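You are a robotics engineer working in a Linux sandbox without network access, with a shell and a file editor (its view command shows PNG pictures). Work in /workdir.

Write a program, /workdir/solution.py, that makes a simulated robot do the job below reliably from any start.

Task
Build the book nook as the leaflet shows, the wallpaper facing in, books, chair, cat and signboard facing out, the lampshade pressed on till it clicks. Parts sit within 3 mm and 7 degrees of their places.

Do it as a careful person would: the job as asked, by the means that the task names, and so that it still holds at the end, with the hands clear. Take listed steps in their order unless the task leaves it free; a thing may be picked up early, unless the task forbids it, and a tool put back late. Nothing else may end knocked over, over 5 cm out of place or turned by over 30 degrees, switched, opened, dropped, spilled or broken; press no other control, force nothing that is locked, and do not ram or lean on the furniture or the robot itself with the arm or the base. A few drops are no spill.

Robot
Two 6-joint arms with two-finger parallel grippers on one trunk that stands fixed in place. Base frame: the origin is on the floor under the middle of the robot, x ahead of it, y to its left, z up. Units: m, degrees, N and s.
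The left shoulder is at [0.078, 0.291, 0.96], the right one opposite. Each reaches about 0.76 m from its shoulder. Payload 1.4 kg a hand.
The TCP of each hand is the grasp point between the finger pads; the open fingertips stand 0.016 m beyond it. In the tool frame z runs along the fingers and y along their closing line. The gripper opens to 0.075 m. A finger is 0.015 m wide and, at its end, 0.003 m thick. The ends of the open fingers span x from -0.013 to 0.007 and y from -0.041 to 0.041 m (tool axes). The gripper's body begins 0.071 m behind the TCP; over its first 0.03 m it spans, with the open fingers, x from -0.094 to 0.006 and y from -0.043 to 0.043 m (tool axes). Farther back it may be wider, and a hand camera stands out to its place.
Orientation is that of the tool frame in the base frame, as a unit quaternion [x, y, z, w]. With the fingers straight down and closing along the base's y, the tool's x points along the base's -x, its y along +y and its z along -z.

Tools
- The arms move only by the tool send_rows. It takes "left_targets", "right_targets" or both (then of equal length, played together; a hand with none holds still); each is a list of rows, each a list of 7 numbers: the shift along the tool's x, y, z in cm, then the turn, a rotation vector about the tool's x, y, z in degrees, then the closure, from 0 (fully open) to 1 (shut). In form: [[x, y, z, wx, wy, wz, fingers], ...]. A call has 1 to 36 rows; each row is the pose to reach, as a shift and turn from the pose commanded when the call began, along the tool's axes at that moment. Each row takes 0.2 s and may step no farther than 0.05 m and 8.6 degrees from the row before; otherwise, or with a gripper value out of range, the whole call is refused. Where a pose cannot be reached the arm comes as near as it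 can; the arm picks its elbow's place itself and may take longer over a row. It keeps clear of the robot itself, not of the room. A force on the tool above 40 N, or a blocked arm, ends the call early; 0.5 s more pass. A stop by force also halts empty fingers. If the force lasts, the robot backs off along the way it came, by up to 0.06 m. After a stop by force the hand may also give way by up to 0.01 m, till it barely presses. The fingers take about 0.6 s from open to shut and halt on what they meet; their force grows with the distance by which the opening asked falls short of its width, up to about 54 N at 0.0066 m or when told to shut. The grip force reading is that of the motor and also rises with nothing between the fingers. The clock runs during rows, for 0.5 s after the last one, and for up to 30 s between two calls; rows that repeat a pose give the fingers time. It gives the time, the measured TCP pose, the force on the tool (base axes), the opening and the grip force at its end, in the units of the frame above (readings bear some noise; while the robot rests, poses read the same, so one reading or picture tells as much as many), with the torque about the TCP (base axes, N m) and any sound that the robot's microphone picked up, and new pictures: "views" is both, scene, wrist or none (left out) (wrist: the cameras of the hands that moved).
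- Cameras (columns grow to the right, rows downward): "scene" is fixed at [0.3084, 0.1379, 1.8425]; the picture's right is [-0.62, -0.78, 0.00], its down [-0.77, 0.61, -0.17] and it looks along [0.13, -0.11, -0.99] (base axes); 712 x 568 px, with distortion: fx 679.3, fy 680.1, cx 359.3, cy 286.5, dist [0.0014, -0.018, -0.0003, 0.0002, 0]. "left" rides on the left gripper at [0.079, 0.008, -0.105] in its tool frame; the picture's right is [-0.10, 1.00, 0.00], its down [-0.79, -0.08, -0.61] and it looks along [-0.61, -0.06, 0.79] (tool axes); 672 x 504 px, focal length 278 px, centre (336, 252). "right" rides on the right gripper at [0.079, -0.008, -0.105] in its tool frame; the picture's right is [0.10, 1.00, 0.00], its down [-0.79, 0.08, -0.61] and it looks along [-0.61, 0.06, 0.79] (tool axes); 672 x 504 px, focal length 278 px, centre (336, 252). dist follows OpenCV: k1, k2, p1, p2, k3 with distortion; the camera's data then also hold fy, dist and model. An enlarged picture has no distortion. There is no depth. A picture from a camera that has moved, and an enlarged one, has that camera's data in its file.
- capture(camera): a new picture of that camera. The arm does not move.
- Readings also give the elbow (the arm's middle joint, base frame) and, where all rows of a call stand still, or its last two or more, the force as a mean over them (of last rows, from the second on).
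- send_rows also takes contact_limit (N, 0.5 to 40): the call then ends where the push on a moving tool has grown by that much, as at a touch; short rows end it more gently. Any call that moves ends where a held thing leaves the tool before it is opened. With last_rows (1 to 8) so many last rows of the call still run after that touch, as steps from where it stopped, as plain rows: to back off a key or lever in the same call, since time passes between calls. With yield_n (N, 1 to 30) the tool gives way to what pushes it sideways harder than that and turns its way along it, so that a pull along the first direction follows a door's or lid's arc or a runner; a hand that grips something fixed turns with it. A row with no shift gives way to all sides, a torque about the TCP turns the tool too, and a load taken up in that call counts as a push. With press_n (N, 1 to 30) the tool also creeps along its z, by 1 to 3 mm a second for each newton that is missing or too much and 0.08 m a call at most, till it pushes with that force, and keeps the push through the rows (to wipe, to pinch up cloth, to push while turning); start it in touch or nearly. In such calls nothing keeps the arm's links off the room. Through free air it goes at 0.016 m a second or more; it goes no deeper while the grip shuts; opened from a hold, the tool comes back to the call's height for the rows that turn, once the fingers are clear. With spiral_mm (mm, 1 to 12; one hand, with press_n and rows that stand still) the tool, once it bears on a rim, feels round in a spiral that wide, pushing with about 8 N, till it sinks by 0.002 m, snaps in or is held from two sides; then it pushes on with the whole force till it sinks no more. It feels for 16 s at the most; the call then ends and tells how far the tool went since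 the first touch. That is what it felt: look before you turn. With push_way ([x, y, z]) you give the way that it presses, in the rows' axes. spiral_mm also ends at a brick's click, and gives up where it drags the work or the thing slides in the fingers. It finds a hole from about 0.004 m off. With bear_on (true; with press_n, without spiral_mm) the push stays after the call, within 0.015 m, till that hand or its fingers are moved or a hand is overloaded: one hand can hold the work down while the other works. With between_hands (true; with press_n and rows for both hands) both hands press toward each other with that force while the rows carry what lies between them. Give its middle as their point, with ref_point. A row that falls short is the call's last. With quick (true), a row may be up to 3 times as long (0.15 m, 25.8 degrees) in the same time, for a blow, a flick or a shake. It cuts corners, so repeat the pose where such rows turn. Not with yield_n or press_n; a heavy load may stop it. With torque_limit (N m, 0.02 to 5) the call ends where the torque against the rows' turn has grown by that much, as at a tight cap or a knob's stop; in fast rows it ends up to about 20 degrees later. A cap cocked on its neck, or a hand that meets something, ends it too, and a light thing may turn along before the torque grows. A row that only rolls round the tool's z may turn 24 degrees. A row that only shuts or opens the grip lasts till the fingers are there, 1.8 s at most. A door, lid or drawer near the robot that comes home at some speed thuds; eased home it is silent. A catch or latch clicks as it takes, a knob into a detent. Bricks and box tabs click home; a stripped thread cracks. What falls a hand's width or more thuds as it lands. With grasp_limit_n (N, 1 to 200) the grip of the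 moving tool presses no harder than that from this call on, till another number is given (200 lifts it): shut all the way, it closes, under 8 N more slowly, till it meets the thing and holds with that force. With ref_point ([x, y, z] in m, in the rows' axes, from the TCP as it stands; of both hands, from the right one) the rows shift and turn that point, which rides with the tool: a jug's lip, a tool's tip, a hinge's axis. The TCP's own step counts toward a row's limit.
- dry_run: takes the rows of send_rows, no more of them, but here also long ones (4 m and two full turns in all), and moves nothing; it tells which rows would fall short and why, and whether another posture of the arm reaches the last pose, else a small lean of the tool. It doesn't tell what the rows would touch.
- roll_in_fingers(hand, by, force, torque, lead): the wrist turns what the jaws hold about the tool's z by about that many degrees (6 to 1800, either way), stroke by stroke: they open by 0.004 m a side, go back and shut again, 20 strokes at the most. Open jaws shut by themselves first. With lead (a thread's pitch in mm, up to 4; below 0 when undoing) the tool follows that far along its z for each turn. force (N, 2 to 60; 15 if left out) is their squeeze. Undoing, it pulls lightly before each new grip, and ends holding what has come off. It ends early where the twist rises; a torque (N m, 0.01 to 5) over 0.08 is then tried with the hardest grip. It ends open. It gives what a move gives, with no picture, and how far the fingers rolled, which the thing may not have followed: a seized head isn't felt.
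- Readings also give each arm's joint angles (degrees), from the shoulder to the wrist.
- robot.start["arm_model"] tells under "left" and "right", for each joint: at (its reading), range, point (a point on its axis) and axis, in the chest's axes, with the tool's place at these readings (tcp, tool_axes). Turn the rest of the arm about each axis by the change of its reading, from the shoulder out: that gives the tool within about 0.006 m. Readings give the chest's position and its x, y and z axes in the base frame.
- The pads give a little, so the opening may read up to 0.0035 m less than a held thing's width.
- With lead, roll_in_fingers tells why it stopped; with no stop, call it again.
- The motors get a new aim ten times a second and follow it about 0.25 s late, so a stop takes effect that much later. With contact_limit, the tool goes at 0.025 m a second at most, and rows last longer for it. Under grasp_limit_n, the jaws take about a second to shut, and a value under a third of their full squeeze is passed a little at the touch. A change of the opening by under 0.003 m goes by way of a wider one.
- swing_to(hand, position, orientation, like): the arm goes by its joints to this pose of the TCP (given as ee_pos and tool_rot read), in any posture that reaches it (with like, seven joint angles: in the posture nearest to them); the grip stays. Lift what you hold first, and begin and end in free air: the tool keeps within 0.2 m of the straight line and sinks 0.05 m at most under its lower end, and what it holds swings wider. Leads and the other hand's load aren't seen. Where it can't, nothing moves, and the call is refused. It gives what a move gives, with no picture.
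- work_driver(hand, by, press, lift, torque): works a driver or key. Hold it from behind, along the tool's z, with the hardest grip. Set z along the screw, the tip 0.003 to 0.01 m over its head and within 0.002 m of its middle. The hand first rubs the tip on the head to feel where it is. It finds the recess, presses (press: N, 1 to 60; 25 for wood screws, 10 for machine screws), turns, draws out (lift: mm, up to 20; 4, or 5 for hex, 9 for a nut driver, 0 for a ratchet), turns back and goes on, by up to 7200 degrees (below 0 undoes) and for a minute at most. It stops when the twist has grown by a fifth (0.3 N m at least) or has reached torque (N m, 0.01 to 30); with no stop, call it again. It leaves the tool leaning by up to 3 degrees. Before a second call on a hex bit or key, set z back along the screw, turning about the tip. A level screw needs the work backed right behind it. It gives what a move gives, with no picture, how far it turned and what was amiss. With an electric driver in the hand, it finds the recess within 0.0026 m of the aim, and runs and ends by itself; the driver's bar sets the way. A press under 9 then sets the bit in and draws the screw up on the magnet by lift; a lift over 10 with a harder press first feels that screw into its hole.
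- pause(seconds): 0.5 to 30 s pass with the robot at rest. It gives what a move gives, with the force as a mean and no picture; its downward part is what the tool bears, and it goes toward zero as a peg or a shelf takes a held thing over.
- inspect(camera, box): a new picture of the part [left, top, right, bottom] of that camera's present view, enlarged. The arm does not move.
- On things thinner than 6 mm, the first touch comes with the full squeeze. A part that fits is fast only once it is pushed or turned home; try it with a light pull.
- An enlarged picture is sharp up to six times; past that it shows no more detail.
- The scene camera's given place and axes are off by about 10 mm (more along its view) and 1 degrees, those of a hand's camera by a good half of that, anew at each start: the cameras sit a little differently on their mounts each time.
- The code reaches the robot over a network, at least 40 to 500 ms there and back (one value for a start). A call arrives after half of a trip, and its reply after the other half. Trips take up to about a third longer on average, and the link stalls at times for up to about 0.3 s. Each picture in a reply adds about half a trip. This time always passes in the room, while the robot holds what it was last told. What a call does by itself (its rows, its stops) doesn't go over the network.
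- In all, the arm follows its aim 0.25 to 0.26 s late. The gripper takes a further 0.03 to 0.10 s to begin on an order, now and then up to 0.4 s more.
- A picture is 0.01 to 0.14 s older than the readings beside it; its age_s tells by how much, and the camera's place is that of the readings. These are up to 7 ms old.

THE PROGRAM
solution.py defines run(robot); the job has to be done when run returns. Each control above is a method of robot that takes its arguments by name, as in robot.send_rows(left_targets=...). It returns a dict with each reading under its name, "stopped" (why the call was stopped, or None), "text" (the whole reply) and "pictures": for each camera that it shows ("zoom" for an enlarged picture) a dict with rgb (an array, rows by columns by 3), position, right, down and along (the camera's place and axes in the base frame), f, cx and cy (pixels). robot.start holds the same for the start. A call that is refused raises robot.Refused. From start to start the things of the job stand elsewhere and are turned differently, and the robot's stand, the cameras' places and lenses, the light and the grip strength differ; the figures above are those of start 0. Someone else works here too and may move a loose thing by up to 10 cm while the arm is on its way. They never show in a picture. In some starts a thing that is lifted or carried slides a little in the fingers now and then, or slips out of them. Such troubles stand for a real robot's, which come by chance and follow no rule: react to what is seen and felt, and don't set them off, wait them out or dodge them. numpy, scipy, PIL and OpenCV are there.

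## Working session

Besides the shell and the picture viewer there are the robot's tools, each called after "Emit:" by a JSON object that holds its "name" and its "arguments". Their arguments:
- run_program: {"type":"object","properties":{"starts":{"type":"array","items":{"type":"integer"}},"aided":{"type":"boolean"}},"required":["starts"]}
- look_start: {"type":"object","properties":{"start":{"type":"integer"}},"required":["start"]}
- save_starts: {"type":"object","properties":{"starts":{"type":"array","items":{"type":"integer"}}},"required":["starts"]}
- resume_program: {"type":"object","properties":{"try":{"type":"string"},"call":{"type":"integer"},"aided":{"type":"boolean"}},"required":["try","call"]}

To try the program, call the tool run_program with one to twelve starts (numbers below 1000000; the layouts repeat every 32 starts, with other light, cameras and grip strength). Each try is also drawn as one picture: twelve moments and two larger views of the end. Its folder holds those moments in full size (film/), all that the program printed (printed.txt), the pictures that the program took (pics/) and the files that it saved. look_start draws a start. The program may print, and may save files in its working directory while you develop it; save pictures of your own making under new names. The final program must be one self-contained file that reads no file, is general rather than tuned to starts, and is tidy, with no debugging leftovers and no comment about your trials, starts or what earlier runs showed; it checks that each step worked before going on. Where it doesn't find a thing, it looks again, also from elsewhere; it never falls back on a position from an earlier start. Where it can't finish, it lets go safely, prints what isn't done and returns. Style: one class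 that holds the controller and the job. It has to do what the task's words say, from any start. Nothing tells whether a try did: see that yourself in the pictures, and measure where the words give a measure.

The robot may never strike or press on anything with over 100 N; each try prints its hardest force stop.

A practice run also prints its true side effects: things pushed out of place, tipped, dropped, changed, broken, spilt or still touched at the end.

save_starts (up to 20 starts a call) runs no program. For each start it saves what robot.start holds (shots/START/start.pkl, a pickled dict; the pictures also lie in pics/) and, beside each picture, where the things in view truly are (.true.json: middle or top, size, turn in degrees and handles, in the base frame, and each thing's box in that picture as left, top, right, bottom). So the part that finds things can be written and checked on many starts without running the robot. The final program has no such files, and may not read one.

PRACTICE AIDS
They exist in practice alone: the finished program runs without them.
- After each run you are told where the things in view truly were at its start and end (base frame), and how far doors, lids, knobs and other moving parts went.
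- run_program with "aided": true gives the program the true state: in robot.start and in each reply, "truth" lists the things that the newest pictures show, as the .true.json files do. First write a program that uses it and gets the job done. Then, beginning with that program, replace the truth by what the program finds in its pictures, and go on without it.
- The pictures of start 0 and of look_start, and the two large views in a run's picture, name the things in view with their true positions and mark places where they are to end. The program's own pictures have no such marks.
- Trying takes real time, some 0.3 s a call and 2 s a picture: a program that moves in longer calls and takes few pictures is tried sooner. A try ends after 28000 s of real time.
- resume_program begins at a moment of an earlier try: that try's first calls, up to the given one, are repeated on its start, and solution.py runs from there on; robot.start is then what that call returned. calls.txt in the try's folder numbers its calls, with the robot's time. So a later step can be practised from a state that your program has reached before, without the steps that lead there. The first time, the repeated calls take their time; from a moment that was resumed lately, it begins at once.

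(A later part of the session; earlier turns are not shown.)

```bash
cd /workdir && wc -l src/*.py exp/dbg.py && cat mk.sh && cat src/geom.py src/vision.py
```

```text
   257 src/arm.py
   116 src/belief.py
   174 src/eyes.py
    92 src/geom.py
   807 src/job.py
   261 src/kit.py
   224 src/room.py
   294 src/vision.py
   115 exp/dbg.py
  2340 total
#!/bin/bash
cat src/geom.py src/vision.py src/kit.py src/belief.py src/arm.py $(ls src/room.py src/eyes.py src/plan.py src/job.py 2>/dev/null) $(for e in "$@"; do echo exp/$e.py; done) > solution.py; python3 -m py_compile solution.py; date
import functools
import itertools
import math
from types import SimpleNamespace

import cv2
import numpy as np
from scipy.spatial import ConvexHull
from scipy.spatial.transform import Rotation

RAD = math.pi / 180
MM = 0.001
UP = np.array([0.0, 0.0, 1.0])


def pose(rotation=None, position=(0, 0, 0)):
    T = np.eye(4)
    if rotation is not None:
        T[:3, :3] = rotation
    T[:3, 3] = position
    return T


def shift(x=0.0, y=0.0, z=0.0):
    return pose(None, (x, y, z))


def turn(axis, angle):
    c, s = math.cos(angle), math.sin(angle)
    i, j = (axis + 1) % 3, (axis + 2) % 3
    T = np.eye(4)
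    T[i, i], T[i, j], T[j, i], T[j, j] = c, -s, s, c
    return T


def upright(x, y, z, yaw):
    return shift(x, y, z) @ turn(2, yaw)


def inv(T):
    return pose(T[:3, :3].T, -T[:3, :3].T @ T[:3, 3])


def apply(T, points):
    return np.asarray(points) @ T[:3, :3].T + T[:3, 3]


def from_vector(v):
    """Pose from a shift and a rotation vector."""
    return pose(cv2.Rodrigues(np.array(v[3:6], float))[0], v[:3])


def from_vectors(vectors):
    poses = np.tile(np.eye(4), (len(vectors), 1, 1))
    poses[:, :3, 3] = vectors[:, :3]
    if vectors.shape[1] > 3:
        poses[:, :3, :3] = Rotation.from_rotvec(vectors[:, 3:]).as_matrix()
    return poses


def to_vector(T):
    return np.r_[T[:3, 3], Rotation.from_matrix(T[:3, :3]).as_rotvec()]


def blend(A, B, s):
    return A @ from_vector(s * to_vector(inv(A) @ B))


def yaw_of(T):
    return math.atan2(T[1, 0], T[0, 0])


def tilt_of(T):
    return math.acos(min(1.0, T[2, 2]))


def wrap(angle):
    return (angle + math.pi) % (2 * math.pi) - math.pi


def is_off(A, B, millimetres, degrees):
    """Whether two poses differ by more than this, seen from above."""
    return math.dist(A[:2, 3], B[:2, 3]) > millimetres * MM or abs(yaw_of(inv(A) @ B)) > degrees * RAD


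def unit(v):
    return v / np.maximum(np.linalg.norm(v, axis=-1, keepdims=True), 1e-12)


def tool_pose(position, heading, lean):
    """Fingers down and leaning toward the heading; the closing line stays level."""
    return shift(*position) @ turn(2, heading) @ turn(1, math.pi - lean)


# ---------------------------------------------------------------- solids and pictures

UNKNOWN = (math.nan,) * 3


class Solid:
    """A convex piece, given by its corners in mm. Its paint is a colour, or a function of place and normal."""

    def __init__(self, corners, paint, outline=True):
        points = np.array(corners, float) * MM
        hull = ConvexHull(points)
        self.points, self.paint = points[hull.vertices], paint
        self.planes = hull.equations[np.unique(np.round(hull.equations, 5) + 0.0, axis=0, return_index=True)[1]]
        self.centre = (points.min(0) + points.max(0)) / 2
        self.radius = np.linalg.norm(points - self.centre, axis=1).max()
        edges = []
        for face, (tri, others) in enumerate(zip(hull.simplices, hull.neighbors)):
            for k, other in enumerate(others):
                n, m = hull.equations[face, :3], hull.equations[other, :3]
                if outline and other > face and n @ m < 0.9999:
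                    edges.append([points[tri[k - 1]], points[tri[k - 2]], n, m])
        self.edges = np.array(edges).reshape(-1, 4, 3)

    def colours(self, points, normals):
        return self.paint(points / MM, normals) if callable(self.paint) else self.paint


def box(xs, ys, zs, paint, outline=True):
    return Solid([(x, y, z) for x in xs for y in ys for z in zs], paint, outline)


def lathe(profile, paint, at=(0, 0), sides=24, outline=True):
    """A convex solid of revolution through the (radius, height) pairs."""
    a = np.arange(sides) * 2 * math.pi / sides
    grow = 2 / (1 + math.cos(math.pi / sides))
    return Solid([(at[0] + grow * r * c, at[1] + grow * r * s, z)
                  for r, z in profile for c, s in zip(np.cos(a), np.sin(a))], paint, outline)


def rectangle(x, y, width, height):
    return np.array([(-1, -1), (1, -1), (1, 1), (-1, 1), (-1, -1)]) * (width / 2, height / 2) + (x, y)


def ellipse(x, y, a, b):
    t = np.linspace(0, 2 * math.pi, 65)
    return np.c_[x + a * np.cos(t), y + b * np.sin(t)]


def marks(lines, axis, level, side):
    """Lines drawn on the face at this level of an axis, which looks to this side, as edges."""
    normal = side * np.eye(3)[axis]
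    lines = [np.insert(np.array(line, float), axis, level, axis=1) * MM for line in lines]
    return np.array([[a, b, normal, normal] for line in lines for a, b in zip(line, line[1:])])


class Shape:
    def __init__(self, solids, *drawn):
        self.solids = solids
        self.edges = np.concatenate([s.edges for s in solids] + list(drawn))
        bend = (self.edges[:, 2] * self.edges[:, 3]).sum(1)
        self.crease = (bend < 0.85) | (bend > 0.99999)
        self.points = np.concatenate([s.points for s in solids])
        self.low, self.high = self.points.min(0), self.points.max(0)
        self.corners = np.array([(x, y, z) for x in (self.low[0], self.high[0]) for y in (self.low[1], self.high[1])
                                 for z in (self.low[2], self.high[2])])
        self.centres = np.array([s.centre for s in solids])
        self.radii = np.array([s.radius for s in solids])


def shape_cloud(shape):
    """Points along the edges of a shape, some 5 mm apart."""
    ends = np.concatenate([solid.edges[:, :2] for solid in shape.solids])
    points = np.concatenate([np.linspace(a, b, int(np.linalg.norm(b - a) / (5 * MM)) + 2) for a, b in ends] + [shape.points])
    return points[np.unique(np.round(points / (4 * MM)), axis=0, return_index=True)[1]]


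class Body:
    def __init__(self, shape, at, name=""):
        self.shape, self.pose, self.name = shape, at, name


def cast(eye, rays, bodies, shrink=0.0):
    """Distance, colour and normal of what each ray meets first."""
    depth = np.full(len(rays), np.inf)
    colour, normal = np.full((len(rays), 3), np.nan), np.zeros((len(rays), 3))
    for body in bodies:
        R = body.pose[:3, :3]
        origin, ways = (eye - body.pose[:3, 3]) @ R, rays @ R
        to = body.shape.centres - origin
        near = (to ** 2).sum(1)[:, None] - (to @ ways.T) ** 2 < body.shape.radii[:, None] ** 2
        for k in np.flatnonzero(near.any(1)):
            solid, i = body.shape.solids[k], np.flatnonzero(near[k])
            slope = ways[i] @ solid.planes[:, :3].T
            t = -(solid.planes[:, :3] @ origin + solid.planes[:, 3] + shrink) / np.where(slope == 0, 1e-12, slope)
            entries = np.where(slope < 0, t, -np.inf)
            face, enter = entries.argmax(1), entries.max(1)
            hit = (enter > 0) & (enter < np.where(slope >= 0, t, np.inf).min(1)) & (enter < depth[i])
            if hit.any():
                i, n = i[hit], solid.planes[face[hit], :3]
                depth[i], normal[i] = enter[hit], n @ R.T
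                colour[i] = solid.colours(origin + ways[i] * enter[hit, None], n)
    return depth, colour, normal


def logs(rgb):
    return np.log(np.asarray(rgb, np.float32) + 8)


def chroma(log_rgb):
    return log_rgb[..., ::2] - log_rgb[..., 1:2]


class View:
    """A picture and the pose of its camera (x right, y down, z along the view)."""

    def __init__(self, picture, at=None, balance=(0, 0, 0)):
        self.rgb = picture["rgb"]
        axes = np.array([picture["right"], picture["down"], picture["along"]]).T
        self.given = pose(Rotation.from_matrix(axes).as_matrix(), picture["position"])
        self.pose = self.given if at is None else at
        self.f = np.array([picture["f"], picture.get("fy", picture["f"])])
        self.centre = np.array([picture["cx"], picture["cy"]]) - 0.5
        self.size = np.array(self.rgb.shape[1::-1])
        self.balance = np.array(balance, np.float32)
        self.smooth = cv2.GaussianBlur(self.rgb.astype(np.float32), (0, 0), 0.6)

    @property
    def eye(self):
        return self.pose[:3, 3]

    def project(self, points):
        c = (points - self.eye) @ self.pose[:3, :3]
        return c[..., :2] / np.maximum(c[..., 2:], 1e-3) * self.f + self.centre

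    def rays(self, pixels):
        d = (np.asarray(pixels) - self.centre) / self.f
        return unit(np.concatenate([d, np.ones_like(d[..., :1])], -1)) @ self.pose[:3, :3].T

    def on_level(self, pixels, z):
        rays = self.rays(pixels)
        return self.eye + rays * (z - self.eye[2]) / rays[..., 2:]

    def inside(self, pixels, margin=3):
        return ((pixels > margin) & (pixels < self.size - 1 - margin)).all(-1)

    def sample(self, pixels):
        p = pixels.astype(np.float32)
        return cv2.remap(self.smooth, p[..., 0], p[..., 1], cv2.INTER_LINEAR, borderMode=cv2.BORDER_REPLICATE)


def visible_edges(view, targets, others, most):
    """Points on the edges that the view should show: place, pixel, image normal and the colours on both sides."""
    ends = []
    for body in targets:
        edges = body.shape.edges
        sight = unit(apply(inv(body.pose), view.eye) - edges[:, 0])
        one, two = (sight * edges[:, 2]).sum(1), (sight * edges[:, 3]).sum(1)
        keep = (one * two < 0) | (body.shape.crease & (np.minimum(one, two) > 0.12))
        ends.append(apply(body.pose, edges[keep, :2]))
    ends = np.concatenate(ends)
    middle = np.maximum((ends.mean(1) - view.eye) @ view.pose[:3, 2], 0.04)
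    sight = unit(ends.mean(1) - view.eye)
    length = np.linalg.norm(np.cross(ends[:, 1] - ends[:, 0], sight), axis=1) * view.f[0] / middle
    total = np.cumsum(length)
    s = np.arange(2, total[-1] if len(total) else 0, 4.0)
    k = np.searchsorted(total, s)
    way = ends[k, 1] - ends[k, 0]
    points = ends[k, 1] - way * ((total[k] - s) / length[k])[:, None]
    keep = np.flatnonzero(view.inside(view.project(points)) & ((points - view.eye) @ view.pose[:3, 2] > 0.03))
    keep = keep[np.linspace(0, len(keep) - 1, min(len(keep), most)).astype(int)]
    points, way = points[keep], unit(way[keep])
    bodies = list(targets) + list(others)
    distance = np.linalg.norm(points - view.eye, axis=1)
    keep = cast(view.eye, unit(points - view.eye), bodies, 0.12 * MM)[0] > distance
    points, way, distance = points[keep], way[keep], distance[keep]
    pixels = view.project(points)
    along = unit(view.project(points + way * 1e-5) - pixels)
    across = along[:, ::-1] * (-1, 1)
    depth, colour, normal = (a.reshape(2, len(points), *a.shape[1:]) for a in cast(
        view.eye, view.rays(np.concatenate([pixels - 2 * across, pixels + 2 * across])), bodies))
    step = 25 * distance / view.f[0]
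    same = ((np.nan_to_num(colour[0]) == np.nan_to_num(colour[1])).all(1) & ((normal[0] * normal[1]).sum(1) > 0.9)
            & (np.abs(np.minimum(depth, 9)[0] - np.minimum(depth, 9)[1]) < step))
    keep = ~same & (depth.min(0) > distance - step)
    return points[keep], pixels[keep], across[keep], colour[:, keep]


def edge_candidates(view, pixels, across, colours, reach):
    """Where, across each expected edge, the picture has steps, and how well each fits the expected colours."""
    s = np.arange(-reach - 4, reach + 5)
    line = pixels[:, None] + across[:, None] * s[:, None]
    along = across[:, None, ::-1] * (1, -1)
    rgb = sum(view.sample(line + along * t) for t in (-2.4, -1.2, 0, 1.2, 2.4)) / 5
    level = logs(rgb) + view.balance
    slope = np.linalg.norm(rgb[:, 4:-2] - rgb[:, 2:-4], axis=2)
    before, at, after = slope[:, :-2], slope[:, 1:-1], slope[:, 2:]
    peak = (at >= before) & (at > after) & view.inside(line[:, 4:-4], 1)
    offset = s[4:-4] + 0.5 * (before - after) / np.minimum(before - 2 * at + after, -1e-6)
    contrast = at / (rgb[:, 4:-4].mean(2) + 40)
    weight = peak * contrast ** 2 / (contrast ** 2 + 0.16 ** 2)
    for seen, wanted in ((level[:, 1:-7], colours[0]), (level[:, 7:-1], colours[1])):
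        spread = 0.2 ** 2 + (4 * np.exp(-seen.mean(2))) ** 2
        miss = ((chroma(seen) - chroma(logs(wanted))[:, None]) ** 2).sum(2) / spread
        miss += (np.maximum(np.abs(seen.mean(2) - logs(wanted).mean(1)[:, None]) - 0.6, 0) / 0.35) ** 2
        weight = weight * np.where(np.isnan(miss), 0.7, 0.25 + 0.75 * np.exp(-0.5 * miss))
    best = np.argsort(-weight, axis=1)[:, :2 + reach // 3]
    weight = np.take_along_axis(weight, best, 1)
    return np.where(weight > 0, np.take_along_axis(offset, best, 1), 1e3), weight


class Fit:
    """Lays bodies that move as one onto the edges in a view. Riders move with them, the others stay; both may hide them.

    The unknown is a small shift and turn in the first body's frame, with the covariance expected beforehand.
    Afterwards: motion (base frame), support (share of the edges that were found) and count (edge points in sight).
    """

    def __init__(self, view, bodies, covariance, others=(), riders=()):
        self.view, self.frame, self.bodies, self.riders, self.others = view, bodies[0].pose, bodies, riders, list(others)
        self.covariance, self.prior = covariance, np.linalg.inv(covariance)
        self.vector = np.zeros(6)
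        self.support, self.count, self.evidence = 0.0, 0, np.zeros((6, 6))

    @property
    def motion(self):
        return self.frame @ from_vector(self.vector) @ inv(self.frame)

    def gather(self, reach):
        view, motion = self.view, self.motion
        bodies, riders = ([Body(one.shape, motion @ one.pose) for one in some] for some in (self.bodies, self.riders))
        points, pixels, across, colours = visible_edges(view, bodies, riders + self.others, 450 + 50 * len(bodies))
        self.count = len(points)
        if self.count < 12:
            return None
        c = (points - view.eye) @ view.pose[:3, :3]
        g = across * view.f / c[:, 2:]
        g = np.c_[g, -(g * c[:, :2]).sum(1) / c[:, 2]] @ view.pose[:3, :3].T
        rows = np.c_[g, np.cross(points - bodies[0].pose[:3, 3], g)] @ np.kron(np.eye(2), self.frame[:3, :3])
        return rows, *edge_candidates(view, pixels, across, colours, reach)

    @staticmethod
    def match(found, step, sigma):
        rows, offsets, weights = found
        return weights * np.exp(-0.5 * ((offsets - (rows @ step)[:, None]) / sigma) ** 2)

    def descend(self, found, step, sigmas):
        rows, offsets, _ = found
        for sigma in sigmas:
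            match = self.match(found, step, sigma)
            total = match.sum(1) + 0.08
            trust = min(1.0, 150 / len(rows)) / max(sigma, 0.7) ** 2
            self.evidence = trust * rows.T @ (rows * (match.sum(1) / total)[:, None])
            pull = trust * rows.T @ ((match * offsets).sum(1) / total)
            step = np.linalg.solve(self.evidence + self.prior, pull - self.prior @ self.vector)
        return step

    def merit(self, found, step, sigma):
        v = self.vector + step
        return 60 * np.log(1 + self.match(found, step, sigma).max(1) / 0.15).mean() - 0.5 * v @ self.prior @ v

    def search(self, reach):
        """Tries the shifts that move the outline by up to so many pixels, and refines the best few."""
        found = self.gather(int(reach * 1.2) + 3)
        if found:
            rows = found[0]
            root = np.linalg.cholesky(self.covariance)
            gain, axes = np.linalg.eigh(root.T @ rows.T @ rows @ root / len(rows))
            axes, gain = root @ axes[:, -3:], np.sqrt(2 * np.maximum(gain[-3:], 1e-9))
            pitch = max(2.0, reach / 7)
            ticks = [np.arange(-n, n + 1) * pitch / g for g in gain for n in [int(min(reach, 3 * g) / pitch)]]
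            ticks[0] = ticks[0][np.abs(ticks[0]) * gain[0] < 3.5 * pitch]
            steps = np.stack(np.meshgrid(*ticks), -1).reshape(-1, 3) @ axes.T
            few = [a[::max(1, len(rows) // 150)] for a in found]
            order = list(np.argsort([-self.merit(few, step, 0.8 * pitch) for step in steps]))
            tried = []
            while order and len(tried) < 5:
                first = steps[order[0]]
                tried.append(self.descend(found, first, np.geomspace(1.2 * pitch, 1.0, 14)))
                order = [k for k in order if np.sqrt(np.mean((few[0] @ (steps[k] - first)) ** 2)) > 1.2 * pitch]
            self.vector = self.vector + max(tried, key=lambda step: self.merit(found, step, 1.2))
        return self.refine()

    def refine(self, rounds=((7, 2.5), (4, 1.2))):
        for reach, sigma in rounds:
            found = self.gather(reach)
            if not found:
                self.support = 0.0
                return self
            step = self.descend(found, np.zeros(6), np.geomspace(sigma, 0.8, 8))
            self.vector = self.vector + step
            self.support = float(np.minimum(self.match(found, step, 1.0).max(1) / 0.25, 1).mean())
        return self
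```

```bash
cd /workdir && cat src/kit.py src/belief.py
```

```text
# ---------------------------------------------------------------- the kit, in mm; the front of a part is its -y

TABLE_Z = 0.74
PLY, SLOT, TAB, PEG, BOARD, SHELF = 4.9, 5.4, 9.0, 4.5, 15.0, 30.0
MAT, OAK, BIRCH, CHAR, CUT = (125, 150, 120), (210, 155, 87), (215, 175, 118), (38, 30, 22), (85, 65, 50)
BRASS, WALNUT, OCHRE, BLACK = (115, 95, 25), (82, 60, 43), (160, 115, 42), (30, 30, 30)
FLOOR_PEGS = [(-56, 43), (-20, 43), (56, 42), (10, 14), (30, 14), (-28, -8), (20, -28)]


def peg(x, y, z, paint=(190, 150, 100)):
    return lathe([(2.5, z), (2.5, z + 2.4), (1.9, z + 3.8), (0.8, z + PEG)], paint, (x, y), 12)


def coat(ground, axis, side, *areas, rest=None):
    """Paint with convex areas of other colours on the faces that look to this side of an axis."""
    def paint(points, normals):
        colour = np.tile(np.array(ground, float), (len(points), 1))
        flat = np.delete(points, axis, axis=1)
        for line, shade in areas:
            way, to = np.diff(line, axis=0), flat[:, None] - line[:-1]
            colour[(way[:, 0] * to[..., 1] >= way[:, 1] * to[..., 0]).all(1)] = shade
        away = normals[:, axis] * side < 0.5
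        colour[away] = ground if rest is None else rest(normals[away])
        return colour
    return paint


def plywood(ground=(150, 115, 70), *areas):
    return coat(ground, 1, -1, *areas, rest=lambda n: np.where(n[:, 1:2] > 0.5, (150, 115, 70), CUT))


def plate(outline, paint):
    return Solid([(x, y, z) for x, z in outline for y in (-PLY / 2, PLY / 2)], paint)


def mirrored(outline):
    return [(side * x, z) for x, z in outline for side in (-1, 1)]


def tab(x, width, z=0.0, length=-TAB):
    end = z + length
    half = [(width / 2, z), (width / 2, end - math.copysign(1.3, length)), (width / 2 - 1.3, end)]
    return plate(np.array(mirrored(half)) + (x, 0), plywood())


def rounded(width, low, high, radius):
    corners = ((1, high - radius), (-1, high - radius), (-1, low + radius), (1, low + radius))
    line = [(side * (width / 2 - radius) + radius * math.cos(a), z + radius * math.sin(a))
            for k, (side, z) in enumerate(corners) for a in (k + np.arange(5) / 4) * math.pi / 2]
    return np.array(line + line[:1])


def cushion(xs, ys, zs, radius=3.1):
    a = np.radians([0, 30, 60, 90])
    ways = np.array([(math.cos(u) * math.cos(v), math.sin(u) * math.cos(v), math.sin(v)) for u in a for v in a])
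    return Solid(np.concatenate([(x, y, z) + radius * (ways - 1) * (i, j, k) for x, i in zip(xs, (-1, 1))
                                 for y, j in zip(ys, (-1, 1)) for z, k in zip(zs, (-1, 1))]), OCHRE)


def tube(path, radius, paint):
    ball = radius * unit(np.array([way for way in np.ndindex(3, 3, 3) if way != (1, 1, 1)]) - 1.0)
    return [Solid(np.r_[ball + (a[0], 0, a[1]), ball + (b[0], 0, b[1])], paint) for a, b in zip(path, path[1:])]


def board(length, width, colour, areas=(), pegs=()):
    """A floor plate or rack: a dark cut edge over a paler base."""
    xs, ys = (-length / 2, length / 2), (-width / 2, width / 2)
    top = box(xs, ys, (-10, 0), coat(colour, 2, 1, *areas, rest=lambda n: CHAR))
    solids = [top, box(xs, ys, (-BOARD, -10), UNKNOWN, False)] + [peg(x, y, 0) for x, y in pegs]
    return Shape(solids, *([marks([line for line, _ in areas], 2, 0, 1)] if areas else []))


def floor_shape():
    red = (187, 76, 61)
    rug = [(ellipse(7, -10, 46 - inset, 36 - inset), colour) for inset, colour in
           ((0, red), (4.1, (245, 220, 160)), (5.8, red), (9.5, (85, 105, 105)), (12.4, red))]
    slots = [(x, 60, 20.9, SLOT) for x in (-40, 40)] + [(x, y, SLOT, 20.9) for x in (-75, 75) for y in (-35, 35)]
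    slots += [(-50, -46, 16.9, SLOT), (20, -60, 12.9, SLOT), (56, -60, 12.9, SLOT)]
    return board(170, 140, OAK, rug + [(rectangle(*slot), CHAR) for slot in slots], FLOOR_PEGS)


def shelf_shape(colour, pegs):
    books = rectangle(0, 17.05, 51, 19.9)
    case = box((-28, 28), (-9.95, 9.95), (0, SHELF), coat(colour, 1, -1, (books, UNKNOWN)))
    return Shape([case] + [peg(x, 0, SHELF) for x in pegs], marks([books], 1, -9.95, -1))


def turned(colour, *profiles, top=None, sides=24):
    return Shape([lathe(profile, colour, sides=sides) for profile in profiles] + ([top] if top else []))


def chair_shape():
    return Shape([box((-18.1, 18.1), (-15, 15), (0, 5.5), (60, 42, 30)), cushion((-17, 17), (8.2, 16.1), (5.5, 42)),
                  cushion((-12.1, 12.1), (-16, 9.2), (5.5, 16)), cushion((-19.1, -12.1), (-15, 12.3), (5.5, 25.2)),
                  cushion((12.1, 19.1), (-15, 12.3), (5.5, 25.2))])


def plant_shape():
    return Shape([lathe([(6.75, 0), (8.4, 11.2), (7.5, 11.9)], (105, 60, 38)),
                  lathe([(6, 12), (8.3, 15.6), (8.3, 19.1), (7.2, 21.2), (3.5, 24.3)], (80, 120, 60), sides=16)])


def teapot_shape():
    china = (185, 188, 172)
    belly = lathe([(6.8, 0), (8.45, 5), (8, 9.9), (5, 13.5), (2, 16.1)], china)
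    return Shape([belly] + tube([(-7, 4), (-11.8, 5), (-11.8, 11), (-6, 12)], 1, china)
                 + tube([(7, 5), (11, 7), (12.7, 12.2)], 1.3, china))


def wall_shape(width, tabs, paper, frame, inner, top_tabs=(-45, 45)):
    areas = [(rectangle(0, 17, width + 2, 36), (65, 45, 25)), frame, inner]
    solids = [plate(rectangle(0, 60, width, 120), plywood(paper, *areas))]
    solids += [tab(x, 20) for x in (-tabs, tabs)] + [tab(x, 14, 120, 8) for x in top_tabs]
    return Shape(solids, marks([[(-width / 2, 35), (width / 2, 35)], frame[0], inner[0]], 1, -PLY / 2, -1))


def sign_shape():
    ink, lines = (38, 32, 42), [rounded(96 - 2 * inset, inset, 26 - inset, 4.2 - inset / 2) for inset in (1.45, 2.5)]
    face = plate(rounded(96, 0, 26, 4.2), plywood(ink, (lines[0], (130, 110, 70)), (lines[1], ink)))
    return Shape([face, tab(0, 30)], marks(lines, 1, -PLY / 2, -1))


def railing_shape():
    paint = plywood((125, 102, 65))
    bars = [(0, 2.6, 56, 5.2), (0, 23.6, 56, 5)] + [(x, 13.15, 5, 15.9) for x in (-13, 0, 13)]
    bars += [(x, 13.15, 4.5, 15.9) for x in (-25.75, 25.75)]
    return Shape([plate(rectangle(*bar), paint) for bar in bars] + [tab(x, 12) for x in (-18, 18)])


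def cat_shape():
    belly = np.maximum(ellipse(0, 8, 5.1, 9), (-9, 0))
    paint = plywood((150, 92, 35), (belly, (150, 138, 112)))
    body = mirrored([(11.9, 0), (13.5, 8.2), (12.9, 13.9), (10.5, 20), (6.2, 24.5)])
    head = mirrored([(6.2, 24.5), (8.3, 27), (8.9, 29.8), (8.2, 35.9), (3.2, 37.3)])
    ears = [[(8.2 * side, 35.9), (8 * side, 41.9), (3.2 * side, 37.3)] for side in (-1, 1)]
    return Shape([plate(outline, paint) for outline in [body, head] + ears] + [tab(0, 16)],
                 marks([belly[np.r_[-10:0, 1:43]]], 1, -PLY / 2, -1))


def beam_shape():
    slots = [rectangle(x, 0, 5.5, 15.2) for x in (-75, 75)] + [rectangle(0, 0, 31, 5.5)]
    paint = coat((125, 90, 70), 2, 1, *[(slot, UNKNOWN) for slot in slots], rest=lambda n: (60, 42, 32))
    return Shape([box((-85, 85), (-12, 12), (0, 8.8), paint)], marks(slots, 2, 8.8, 1))


def leaflet_shape():
    card = [(x, y + back, z) for x in (-210, 210) for y, z in ((0, 0), (148.5, 257.2)) for back in (0, 2)]
    prop = [(x, y, z) for x in (-208, 208) for y, z in ((5, 0), (175, 0), (150, 250))]
    return Shape([Solid(card, (215, 215, 195)), Solid(prop, UNKNOWN, False)])


PAD, TIP = np.array([-1.5, 0, 11]) * MM, np.array([3.5, 0, 15.5]) * MM
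FINGER_END = np.array([[6.5, 0, 16], [-6, 0, 16]]) * MM
LEANS = (-22.5, -15, -7.5, 0, 7.5, 15, 22.5, 30, 37.5, 43, 47, 50, 53)
DETOUR = 7.0
ALONG, ACROSS, AROUND = (0, 180), (90, 270), range(0, 360, 15)


def grips(point, width, headings=AROUND, skews=(0,), pad=PAD, extra=0.0):
    """Ways to take a part at a point where it is this wide. A skewed hand turns the part as it shuts."""
    return [SimpleNamespace(point=np.array(point) * MM, width=width * MM, heading=heading, skew=skew, pad=pad,
                            cost=extra) for heading in headings for skew in skews]


def peg_grips():
    pairs = [(np.array(a), np.array(b)) for a, b in itertools.combinations(FLOOR_PEGS, 2) if 30 < math.dist(a, b) < 55]
    return [grip for a, b in pairs for grip in grips((*(a + b) / 2, 0), math.dist(a, b) + 5,
            math.atan2(*(b - a)[::-1]) / RAD + np.array(ACROSS), pad=TIP, extra=np.linalg.norm(a + b) / 80)]


class Kind:
    """A thing of the kit: its shape, the hand's poses to hold it, and its seat (x, y, z, turn) on the floor plate.

    Symmetry is how many of its turns look the same, 0 for a round part. Depth is how far it sinks into its seat.
    Holds of one family leave the part in the hand in the same way.
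    """

    def __init__(self, name, shape, ways=(), seat=(0, 0, 0, 0), on=(), symmetry=1, depth=PEG):
        self.name, self.shape, self.on, self.symmetry, self.depth = name, shape, on, symmetry, depth * MM
        self.seat = upright(*np.array(seat[:3]) * MM, seat[3] * RAD)
        self.turns = np.array([turn(2, a * RAD) for a in range(0, 360, 360 // symmetry if symmetry else 15)])
        self.cloud = shape_cloud(shape)
        self.grips, holds, families, spans, costs = [], [], [], [], []
        for grip, lean in itertools.product(ways, LEANS):
            hold = tool_pose(grip.point, (grip.heading + grip.skew) * RAD, lean * RAD) @ shift(*-grip.pad)
            hold[2, 3] += max(0, min(1.5 * MM, grip.point[2]) - apply(hold, FINGER_END)[:, 2].min())
            self.grips.append(grip)
            holds.append(hold)
            costs.append(grip.cost + ((lean - 12) / 25) ** 2)
            families.append((*grip.point, grip.width, lean, grip.heading % (360 / symmetry) if symmetry else 0))
            x, y, z = apply(inv(hold), self.cloud).T
            between = (x < 10 * MM) & (x > 0.9 * np.minimum(z, 0) - 24 * MM)
            spans.append(round(2 * np.abs(y[between]).max(), 3) if grip.skew else grip.width)
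        self.holds, self.spans, self.costs = np.array(holds), np.array(spans), np.array(costs)
        self.skews = np.array([abs(grip.skew) / 12 for grip in self.grips])
        self.square = self.skews == 0
        self.coarse = self.square & np.array([grip.heading % 30 != 15 for grip in self.grips], bool)
        self.families = np.unique(np.array(families), axis=0, return_inverse=True)[1].ravel() if ways else None

    def by_family(self, costs):
        """The least of the holds' costs in each family, along the last axis."""
        order = np.argsort(self.families, kind="stable")
        return np.minimum.reduceat(costs[..., order], np.flatnonzero(np.diff(self.families[order], prepend=-1)), -1)


def kit():
    """The leaflet, the two racks, the floor plate and then the parts in the leaflet's order."""
    skews = (0, -13, 13, -26, 26)
    shelf = grips((0, 0, 21), 20, ALONG, skews) + grips((0, 0, 21), 56, ACROSS, skews, extra=0.3)
    chair = grips((0, 0, 17), 38.2, ACROSS, skews) + grips((0, 0, 12), 32, ALONG, skews, extra=1)
    wall = [grip for x in (0, -25, 25) for grip in grips((x, 0, 107), PLY, ALONG, extra=abs(x) / 50)]
    lamp = turned(BRASS, [(9.8, 0), (9.8, 5.4), (4.45, 9)], [(4.45, 9), (4.45, 29.7)],
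                  [(4.45, 29.7), (5.95, 34), (5.95, 47.5), (4.45, 52)], [(4.45, 52), (4.45, 62)],
                  top=peg(0, 0, 62, BRASS))
    shade = turned((205, 185, 135), [(13.7, 0), (13.3, 5), (9.2, 19.1)], sides=32)
    stool = turned((52, 98, 90), [(9.1, 0), (10.5, 12), (8, 15)])
    leg = turned(WALNUT, [(9.9, 0), (9.9, 5.6), (4.45, 9.1)], [(4.45, 9.1), (4.45, 11.3)],
                 [(4.45, 11.3), (6.5, 13.7), (6.5, 24)], top=peg(0, 0, 24))
    disc = turned((195, 155, 100), [(16.2, 0), (17, 8.6)], top=peg(0, 0, 8.6), sides=32)
    window = wall_shape(144, 40, (125, 115, 85), (rectangle(33, 77, 46, 62), (40, 30, 22)),
                        (rectangle(33, 77, 40.4, 56.4), (80, 100, 115)), ())
    picture = wall_shape(125, 35, (35, 70, 45), (rectangle(-6.5, 78.8, 40, 42.5), (130, 85, 30)),
                         (rectangle(-6.5, 78.8, 34.6, 37.1), (130, 120, 95)))
    clock = wall_shape(125, 35, (115, 48, 36), (ellipse(0, 82, 16, 16), (45, 35, 25)),
                       (ellipse(0, 82, 13.6, 13.6), (170, 170, 145)))
    beam, side_walls = (beam_shape(), grips((0, 0, 7), 24, ALONG)), ("picture wall", "clock wall")
    teapot = grips((0, 0, 9), 16.9, [heading for heading in AROUND if not 50 < heading % 180 < 130])
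    return [
        Kind("leaflet", leaflet_shape()),
        Kind("wall rack", board(160, 120, BIRCH)),
        Kind("small rack", board(260, 50, BIRCH)),
        Kind("floor", floor_shape(), peg_grips()),
        Kind("red shelf", shelf_shape((130, 52, 45), (-18, 18)), shelf, (-38, 43, 0, 0)),
        Kind("green shelf", shelf_shape((52, 92, 56), (-18, 18)), shelf, (-38, 43, SHELF, 0), ["red shelf"]),
        Kind("blue shelf", shelf_shape((48, 66, 102), (0,)), shelf, (-38, 43, 2 * SHELF, 0), ["green shelf"]),
        Kind("pot plant", plant_shape(), grips((0, 0, 13), 17), (-38, 43, 3 * SHELF, 0), ["blue shelf"], 0),
        Kind("lamp stand", lamp, grips((0, 0, 40), 11.9), (56, 42, 0, 0), symmetry=0),
        Kind("lampshade", shade, grips((0, 0, 6), 27), (56, 42, 62, 0), ["lamp stand"], 0),
        Kind("armchair", chair_shape(), chair, (20, 14, 0, 0)),
        Kind("footstool", stool, grips((0, 0, 11), 21), (20, -28, 0, 0), symmetry=0),
        Kind("table leg", leg, grips((0, 0, 19), 13), (-28, -8, 0, 0), symmetry=0),
        Kind("table disc", disc, grips((0, 0, 7), 34), (-28, -8, 24, 0), ["table leg"], 0),
        Kind("teapot", teapot_shape(), teapot, (-28, -8, 32.6, 0), ["table disc"]),
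        Kind("railing", railing_shape(), grips((0, 0, 18), PLY, ALONG), (38, -60, 0, 0), depth=TAB),
        Kind("cat", cat_shape(), grips((0, 0, 24), PLY, ALONG), (-50, -46, 0, 0), depth=TAB),
        Kind("window wall", window, wall, (0, 60, 0, 0), depth=TAB),
        Kind("picture wall", picture, wall, (-75, 0, 0, 90), depth=TAB),
        Kind("clock wall", clock, wall + grips((0, 0, 107), PLY, ALONG, skews[1:], extra=2 * DETOUR), (75, 0, 0, -90), depth=TAB),
        Kind("back beam", *beam, (0, 45, 120, 0), side_walls, 2, 8),
        Kind("front beam", *beam, (0, -45, 120, 0), side_walls, 2, 8),
        Kind("signboard", sign_shape(), grips((0, 0, 16), PLY, ALONG), (0, -45, 128.8, 0), ["front beam"], depth=TAB),
    ]


RACKED = {"clock wall": ("wall rack", 0, -42), "picture wall": ("wall rack", 0, 0), "window wall": ("wall rack", 0, 42),
          "signboard": ("small rack", -70, 0), "railing": ("small rack", 35.5, 0), "cat": ("small rack", 107.5, 0)}
BACKDROP = Body(Shape([box((-200, 1400), (-1000, 1200), (600, 660), MAT, False)]), np.eye(4))
ROBOT_STAND = Body(Shape([box((-100, 175), (-430, 430), (700, 850), UNKNOWN, False)]
                         + [lathe([(102, 850), (102, 1250)], UNKNOWN, (60, y), 12, False) for y in (-300, 300)]), np.eye(4))


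# ---------------------------------------------------------------- what is known of the places

def slight(T):
    """Shift and rotation vector of a pose that is nearly none."""
    return np.array([*T[:3, 3], (T[2, 1] - T[1, 2]) / 2, (T[0, 2] - T[2, 0]) / 2, (T[1, 0] - T[0, 1]) / 2])


def spread(level, height, tilt, yaw):
    """Six deviations from millimetres and degrees."""
    return np.array([level * MM, level * MM, height * MM, tilt * RAD, tilt * RAD, yaw * RAD])


class Belief:
    """One Kalman filter over the errors of the arms, the cameras and the things' poses, in named blocks."""

    def __init__(self):
        self.blocks, self.mean, self.covariance = {}, np.zeros(0), np.zeros((0, 0))

    def __getitem__(self, key):
        return self.mean[self.blocks[key]]

    def reset(self, key, deviations):
        if key not in self.blocks:
            self.blocks[key] = slice(len(self.mean), len(self.mean) + len(deviations))
            self.mean = np.pad(self.mean, (0, len(deviations)))
            self.covariance = np.pad(self.covariance, (0, len(deviations)))
        self.fade(key, np.zeros(len(deviations)), deviations)

    def fade(self, key, kept, deviations, axes=None):
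        """Keeps these shares of a block's values and adds new errors of these sizes, along these axes."""
        block, root = self.blocks[key], (np.eye(len(kept)) if axes is None else axes) * deviations
        self.mean[block] *= kept
        self.covariance[block] *= np.reshape(kept, (-1, 1))
        self.covariance[:, block] *= kept
        self.covariance[block, block] += root @ root.T

    def linear(self, function, keys):
        """A pose that depends on these blocks, and its derivative in its own frame."""
        T = function()
        back, slope = inv(T), np.zeros((6, len(self.mean)))
        for key in set(keys):
            for i in range(self.blocks[key].start, self.blocks[key].stop):
                self.mean[i] += 1e-5
                slope[:, i] = slight(back @ function()) / 1e-5
                self.mean[i] -= 1e-5
        return T, slope

    def variance(self, slope):
        return slope @ self.covariance @ slope.T

    def replace(self, key, slope):
        """Makes a block the error of a pose with this derivative."""
        block, cross, own = self.blocks[key], slope @ self.covariance, self.variance(slope)
        self.mean[block] = 0
        self.covariance[block], self.covariance[:, block] = cross, cross.T
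        self.covariance[block, block] = own

    def learn(self, slope, information, pull):
        """Takes in a measurement, given as its information matrix and that matrix times its value."""
        cross = self.covariance @ slope.T
        gain = cross @ np.linalg.inv(np.eye(len(slope)) + information @ slope @ cross)
        self.mean += gain @ pull
        self.covariance -= gain @ information @ cross.T
        self.covariance = (self.covariance + self.covariance.T) / 2


class Thing:
    """A thing of the kit where it is believed to be: on the table, on another thing or in a hand."""

    def __init__(self, kind, belief):
        self.kind, self.name, self.shape, self.belief = kind, kind.name, kind.shape, belief
        self.parent, self.local, self.seated = None, None, False
        belief.reset(self.name, np.ones(6))

    @property
    def known(self):
        return self.local is not None and getattr(self.parent, "known", True)

    @property
    def keys(self):
        return [self.name] + (self.parent.keys if self.parent else [])

    @property
    def relative(self):
        return self.local @ from_vector(self.belief[self.name])

    @property
    def pose(self):
        return self.parent.pose @ self.relative if self.parent else self.relative

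    @property
    def body(self):
        return Body(self.shape, self.pose, self.name)

    def put(self, parent, local, deviations):
        """Starts afresh from a pose in the parent's frame."""
        self.parent, self.local = parent, local
        self.belief.reset(self.name, deviations)

    def hand_over(self, parent):
        """Changes the parent, and keeps the pose and all that is known of it."""
        local, slope = self.belief.linear(lambda: inv(parent.pose) @ self.pose if parent else self.pose,
                                          self.keys + (parent.keys if parent else []))
        self.parent, self.local = parent, local
        self.belief.replace(self.name, slope)

    def loosen(self, deviations, axes=np.eye(3)):
        self.belief.fade(self.name, np.ones(6), deviations, np.kron(np.eye(2), axes))

    def settle(self):
        """Takes the thing to stand on the table, under the place where it is."""
        at = self.pose
        self.put(None, upright(*at[:2, 3], TABLE_Z - self.shape.low[2], yaw_of(at)),
                 spread(2, 0.3, 0.05, 2 if self.kind.symmetry else 0.05))
```

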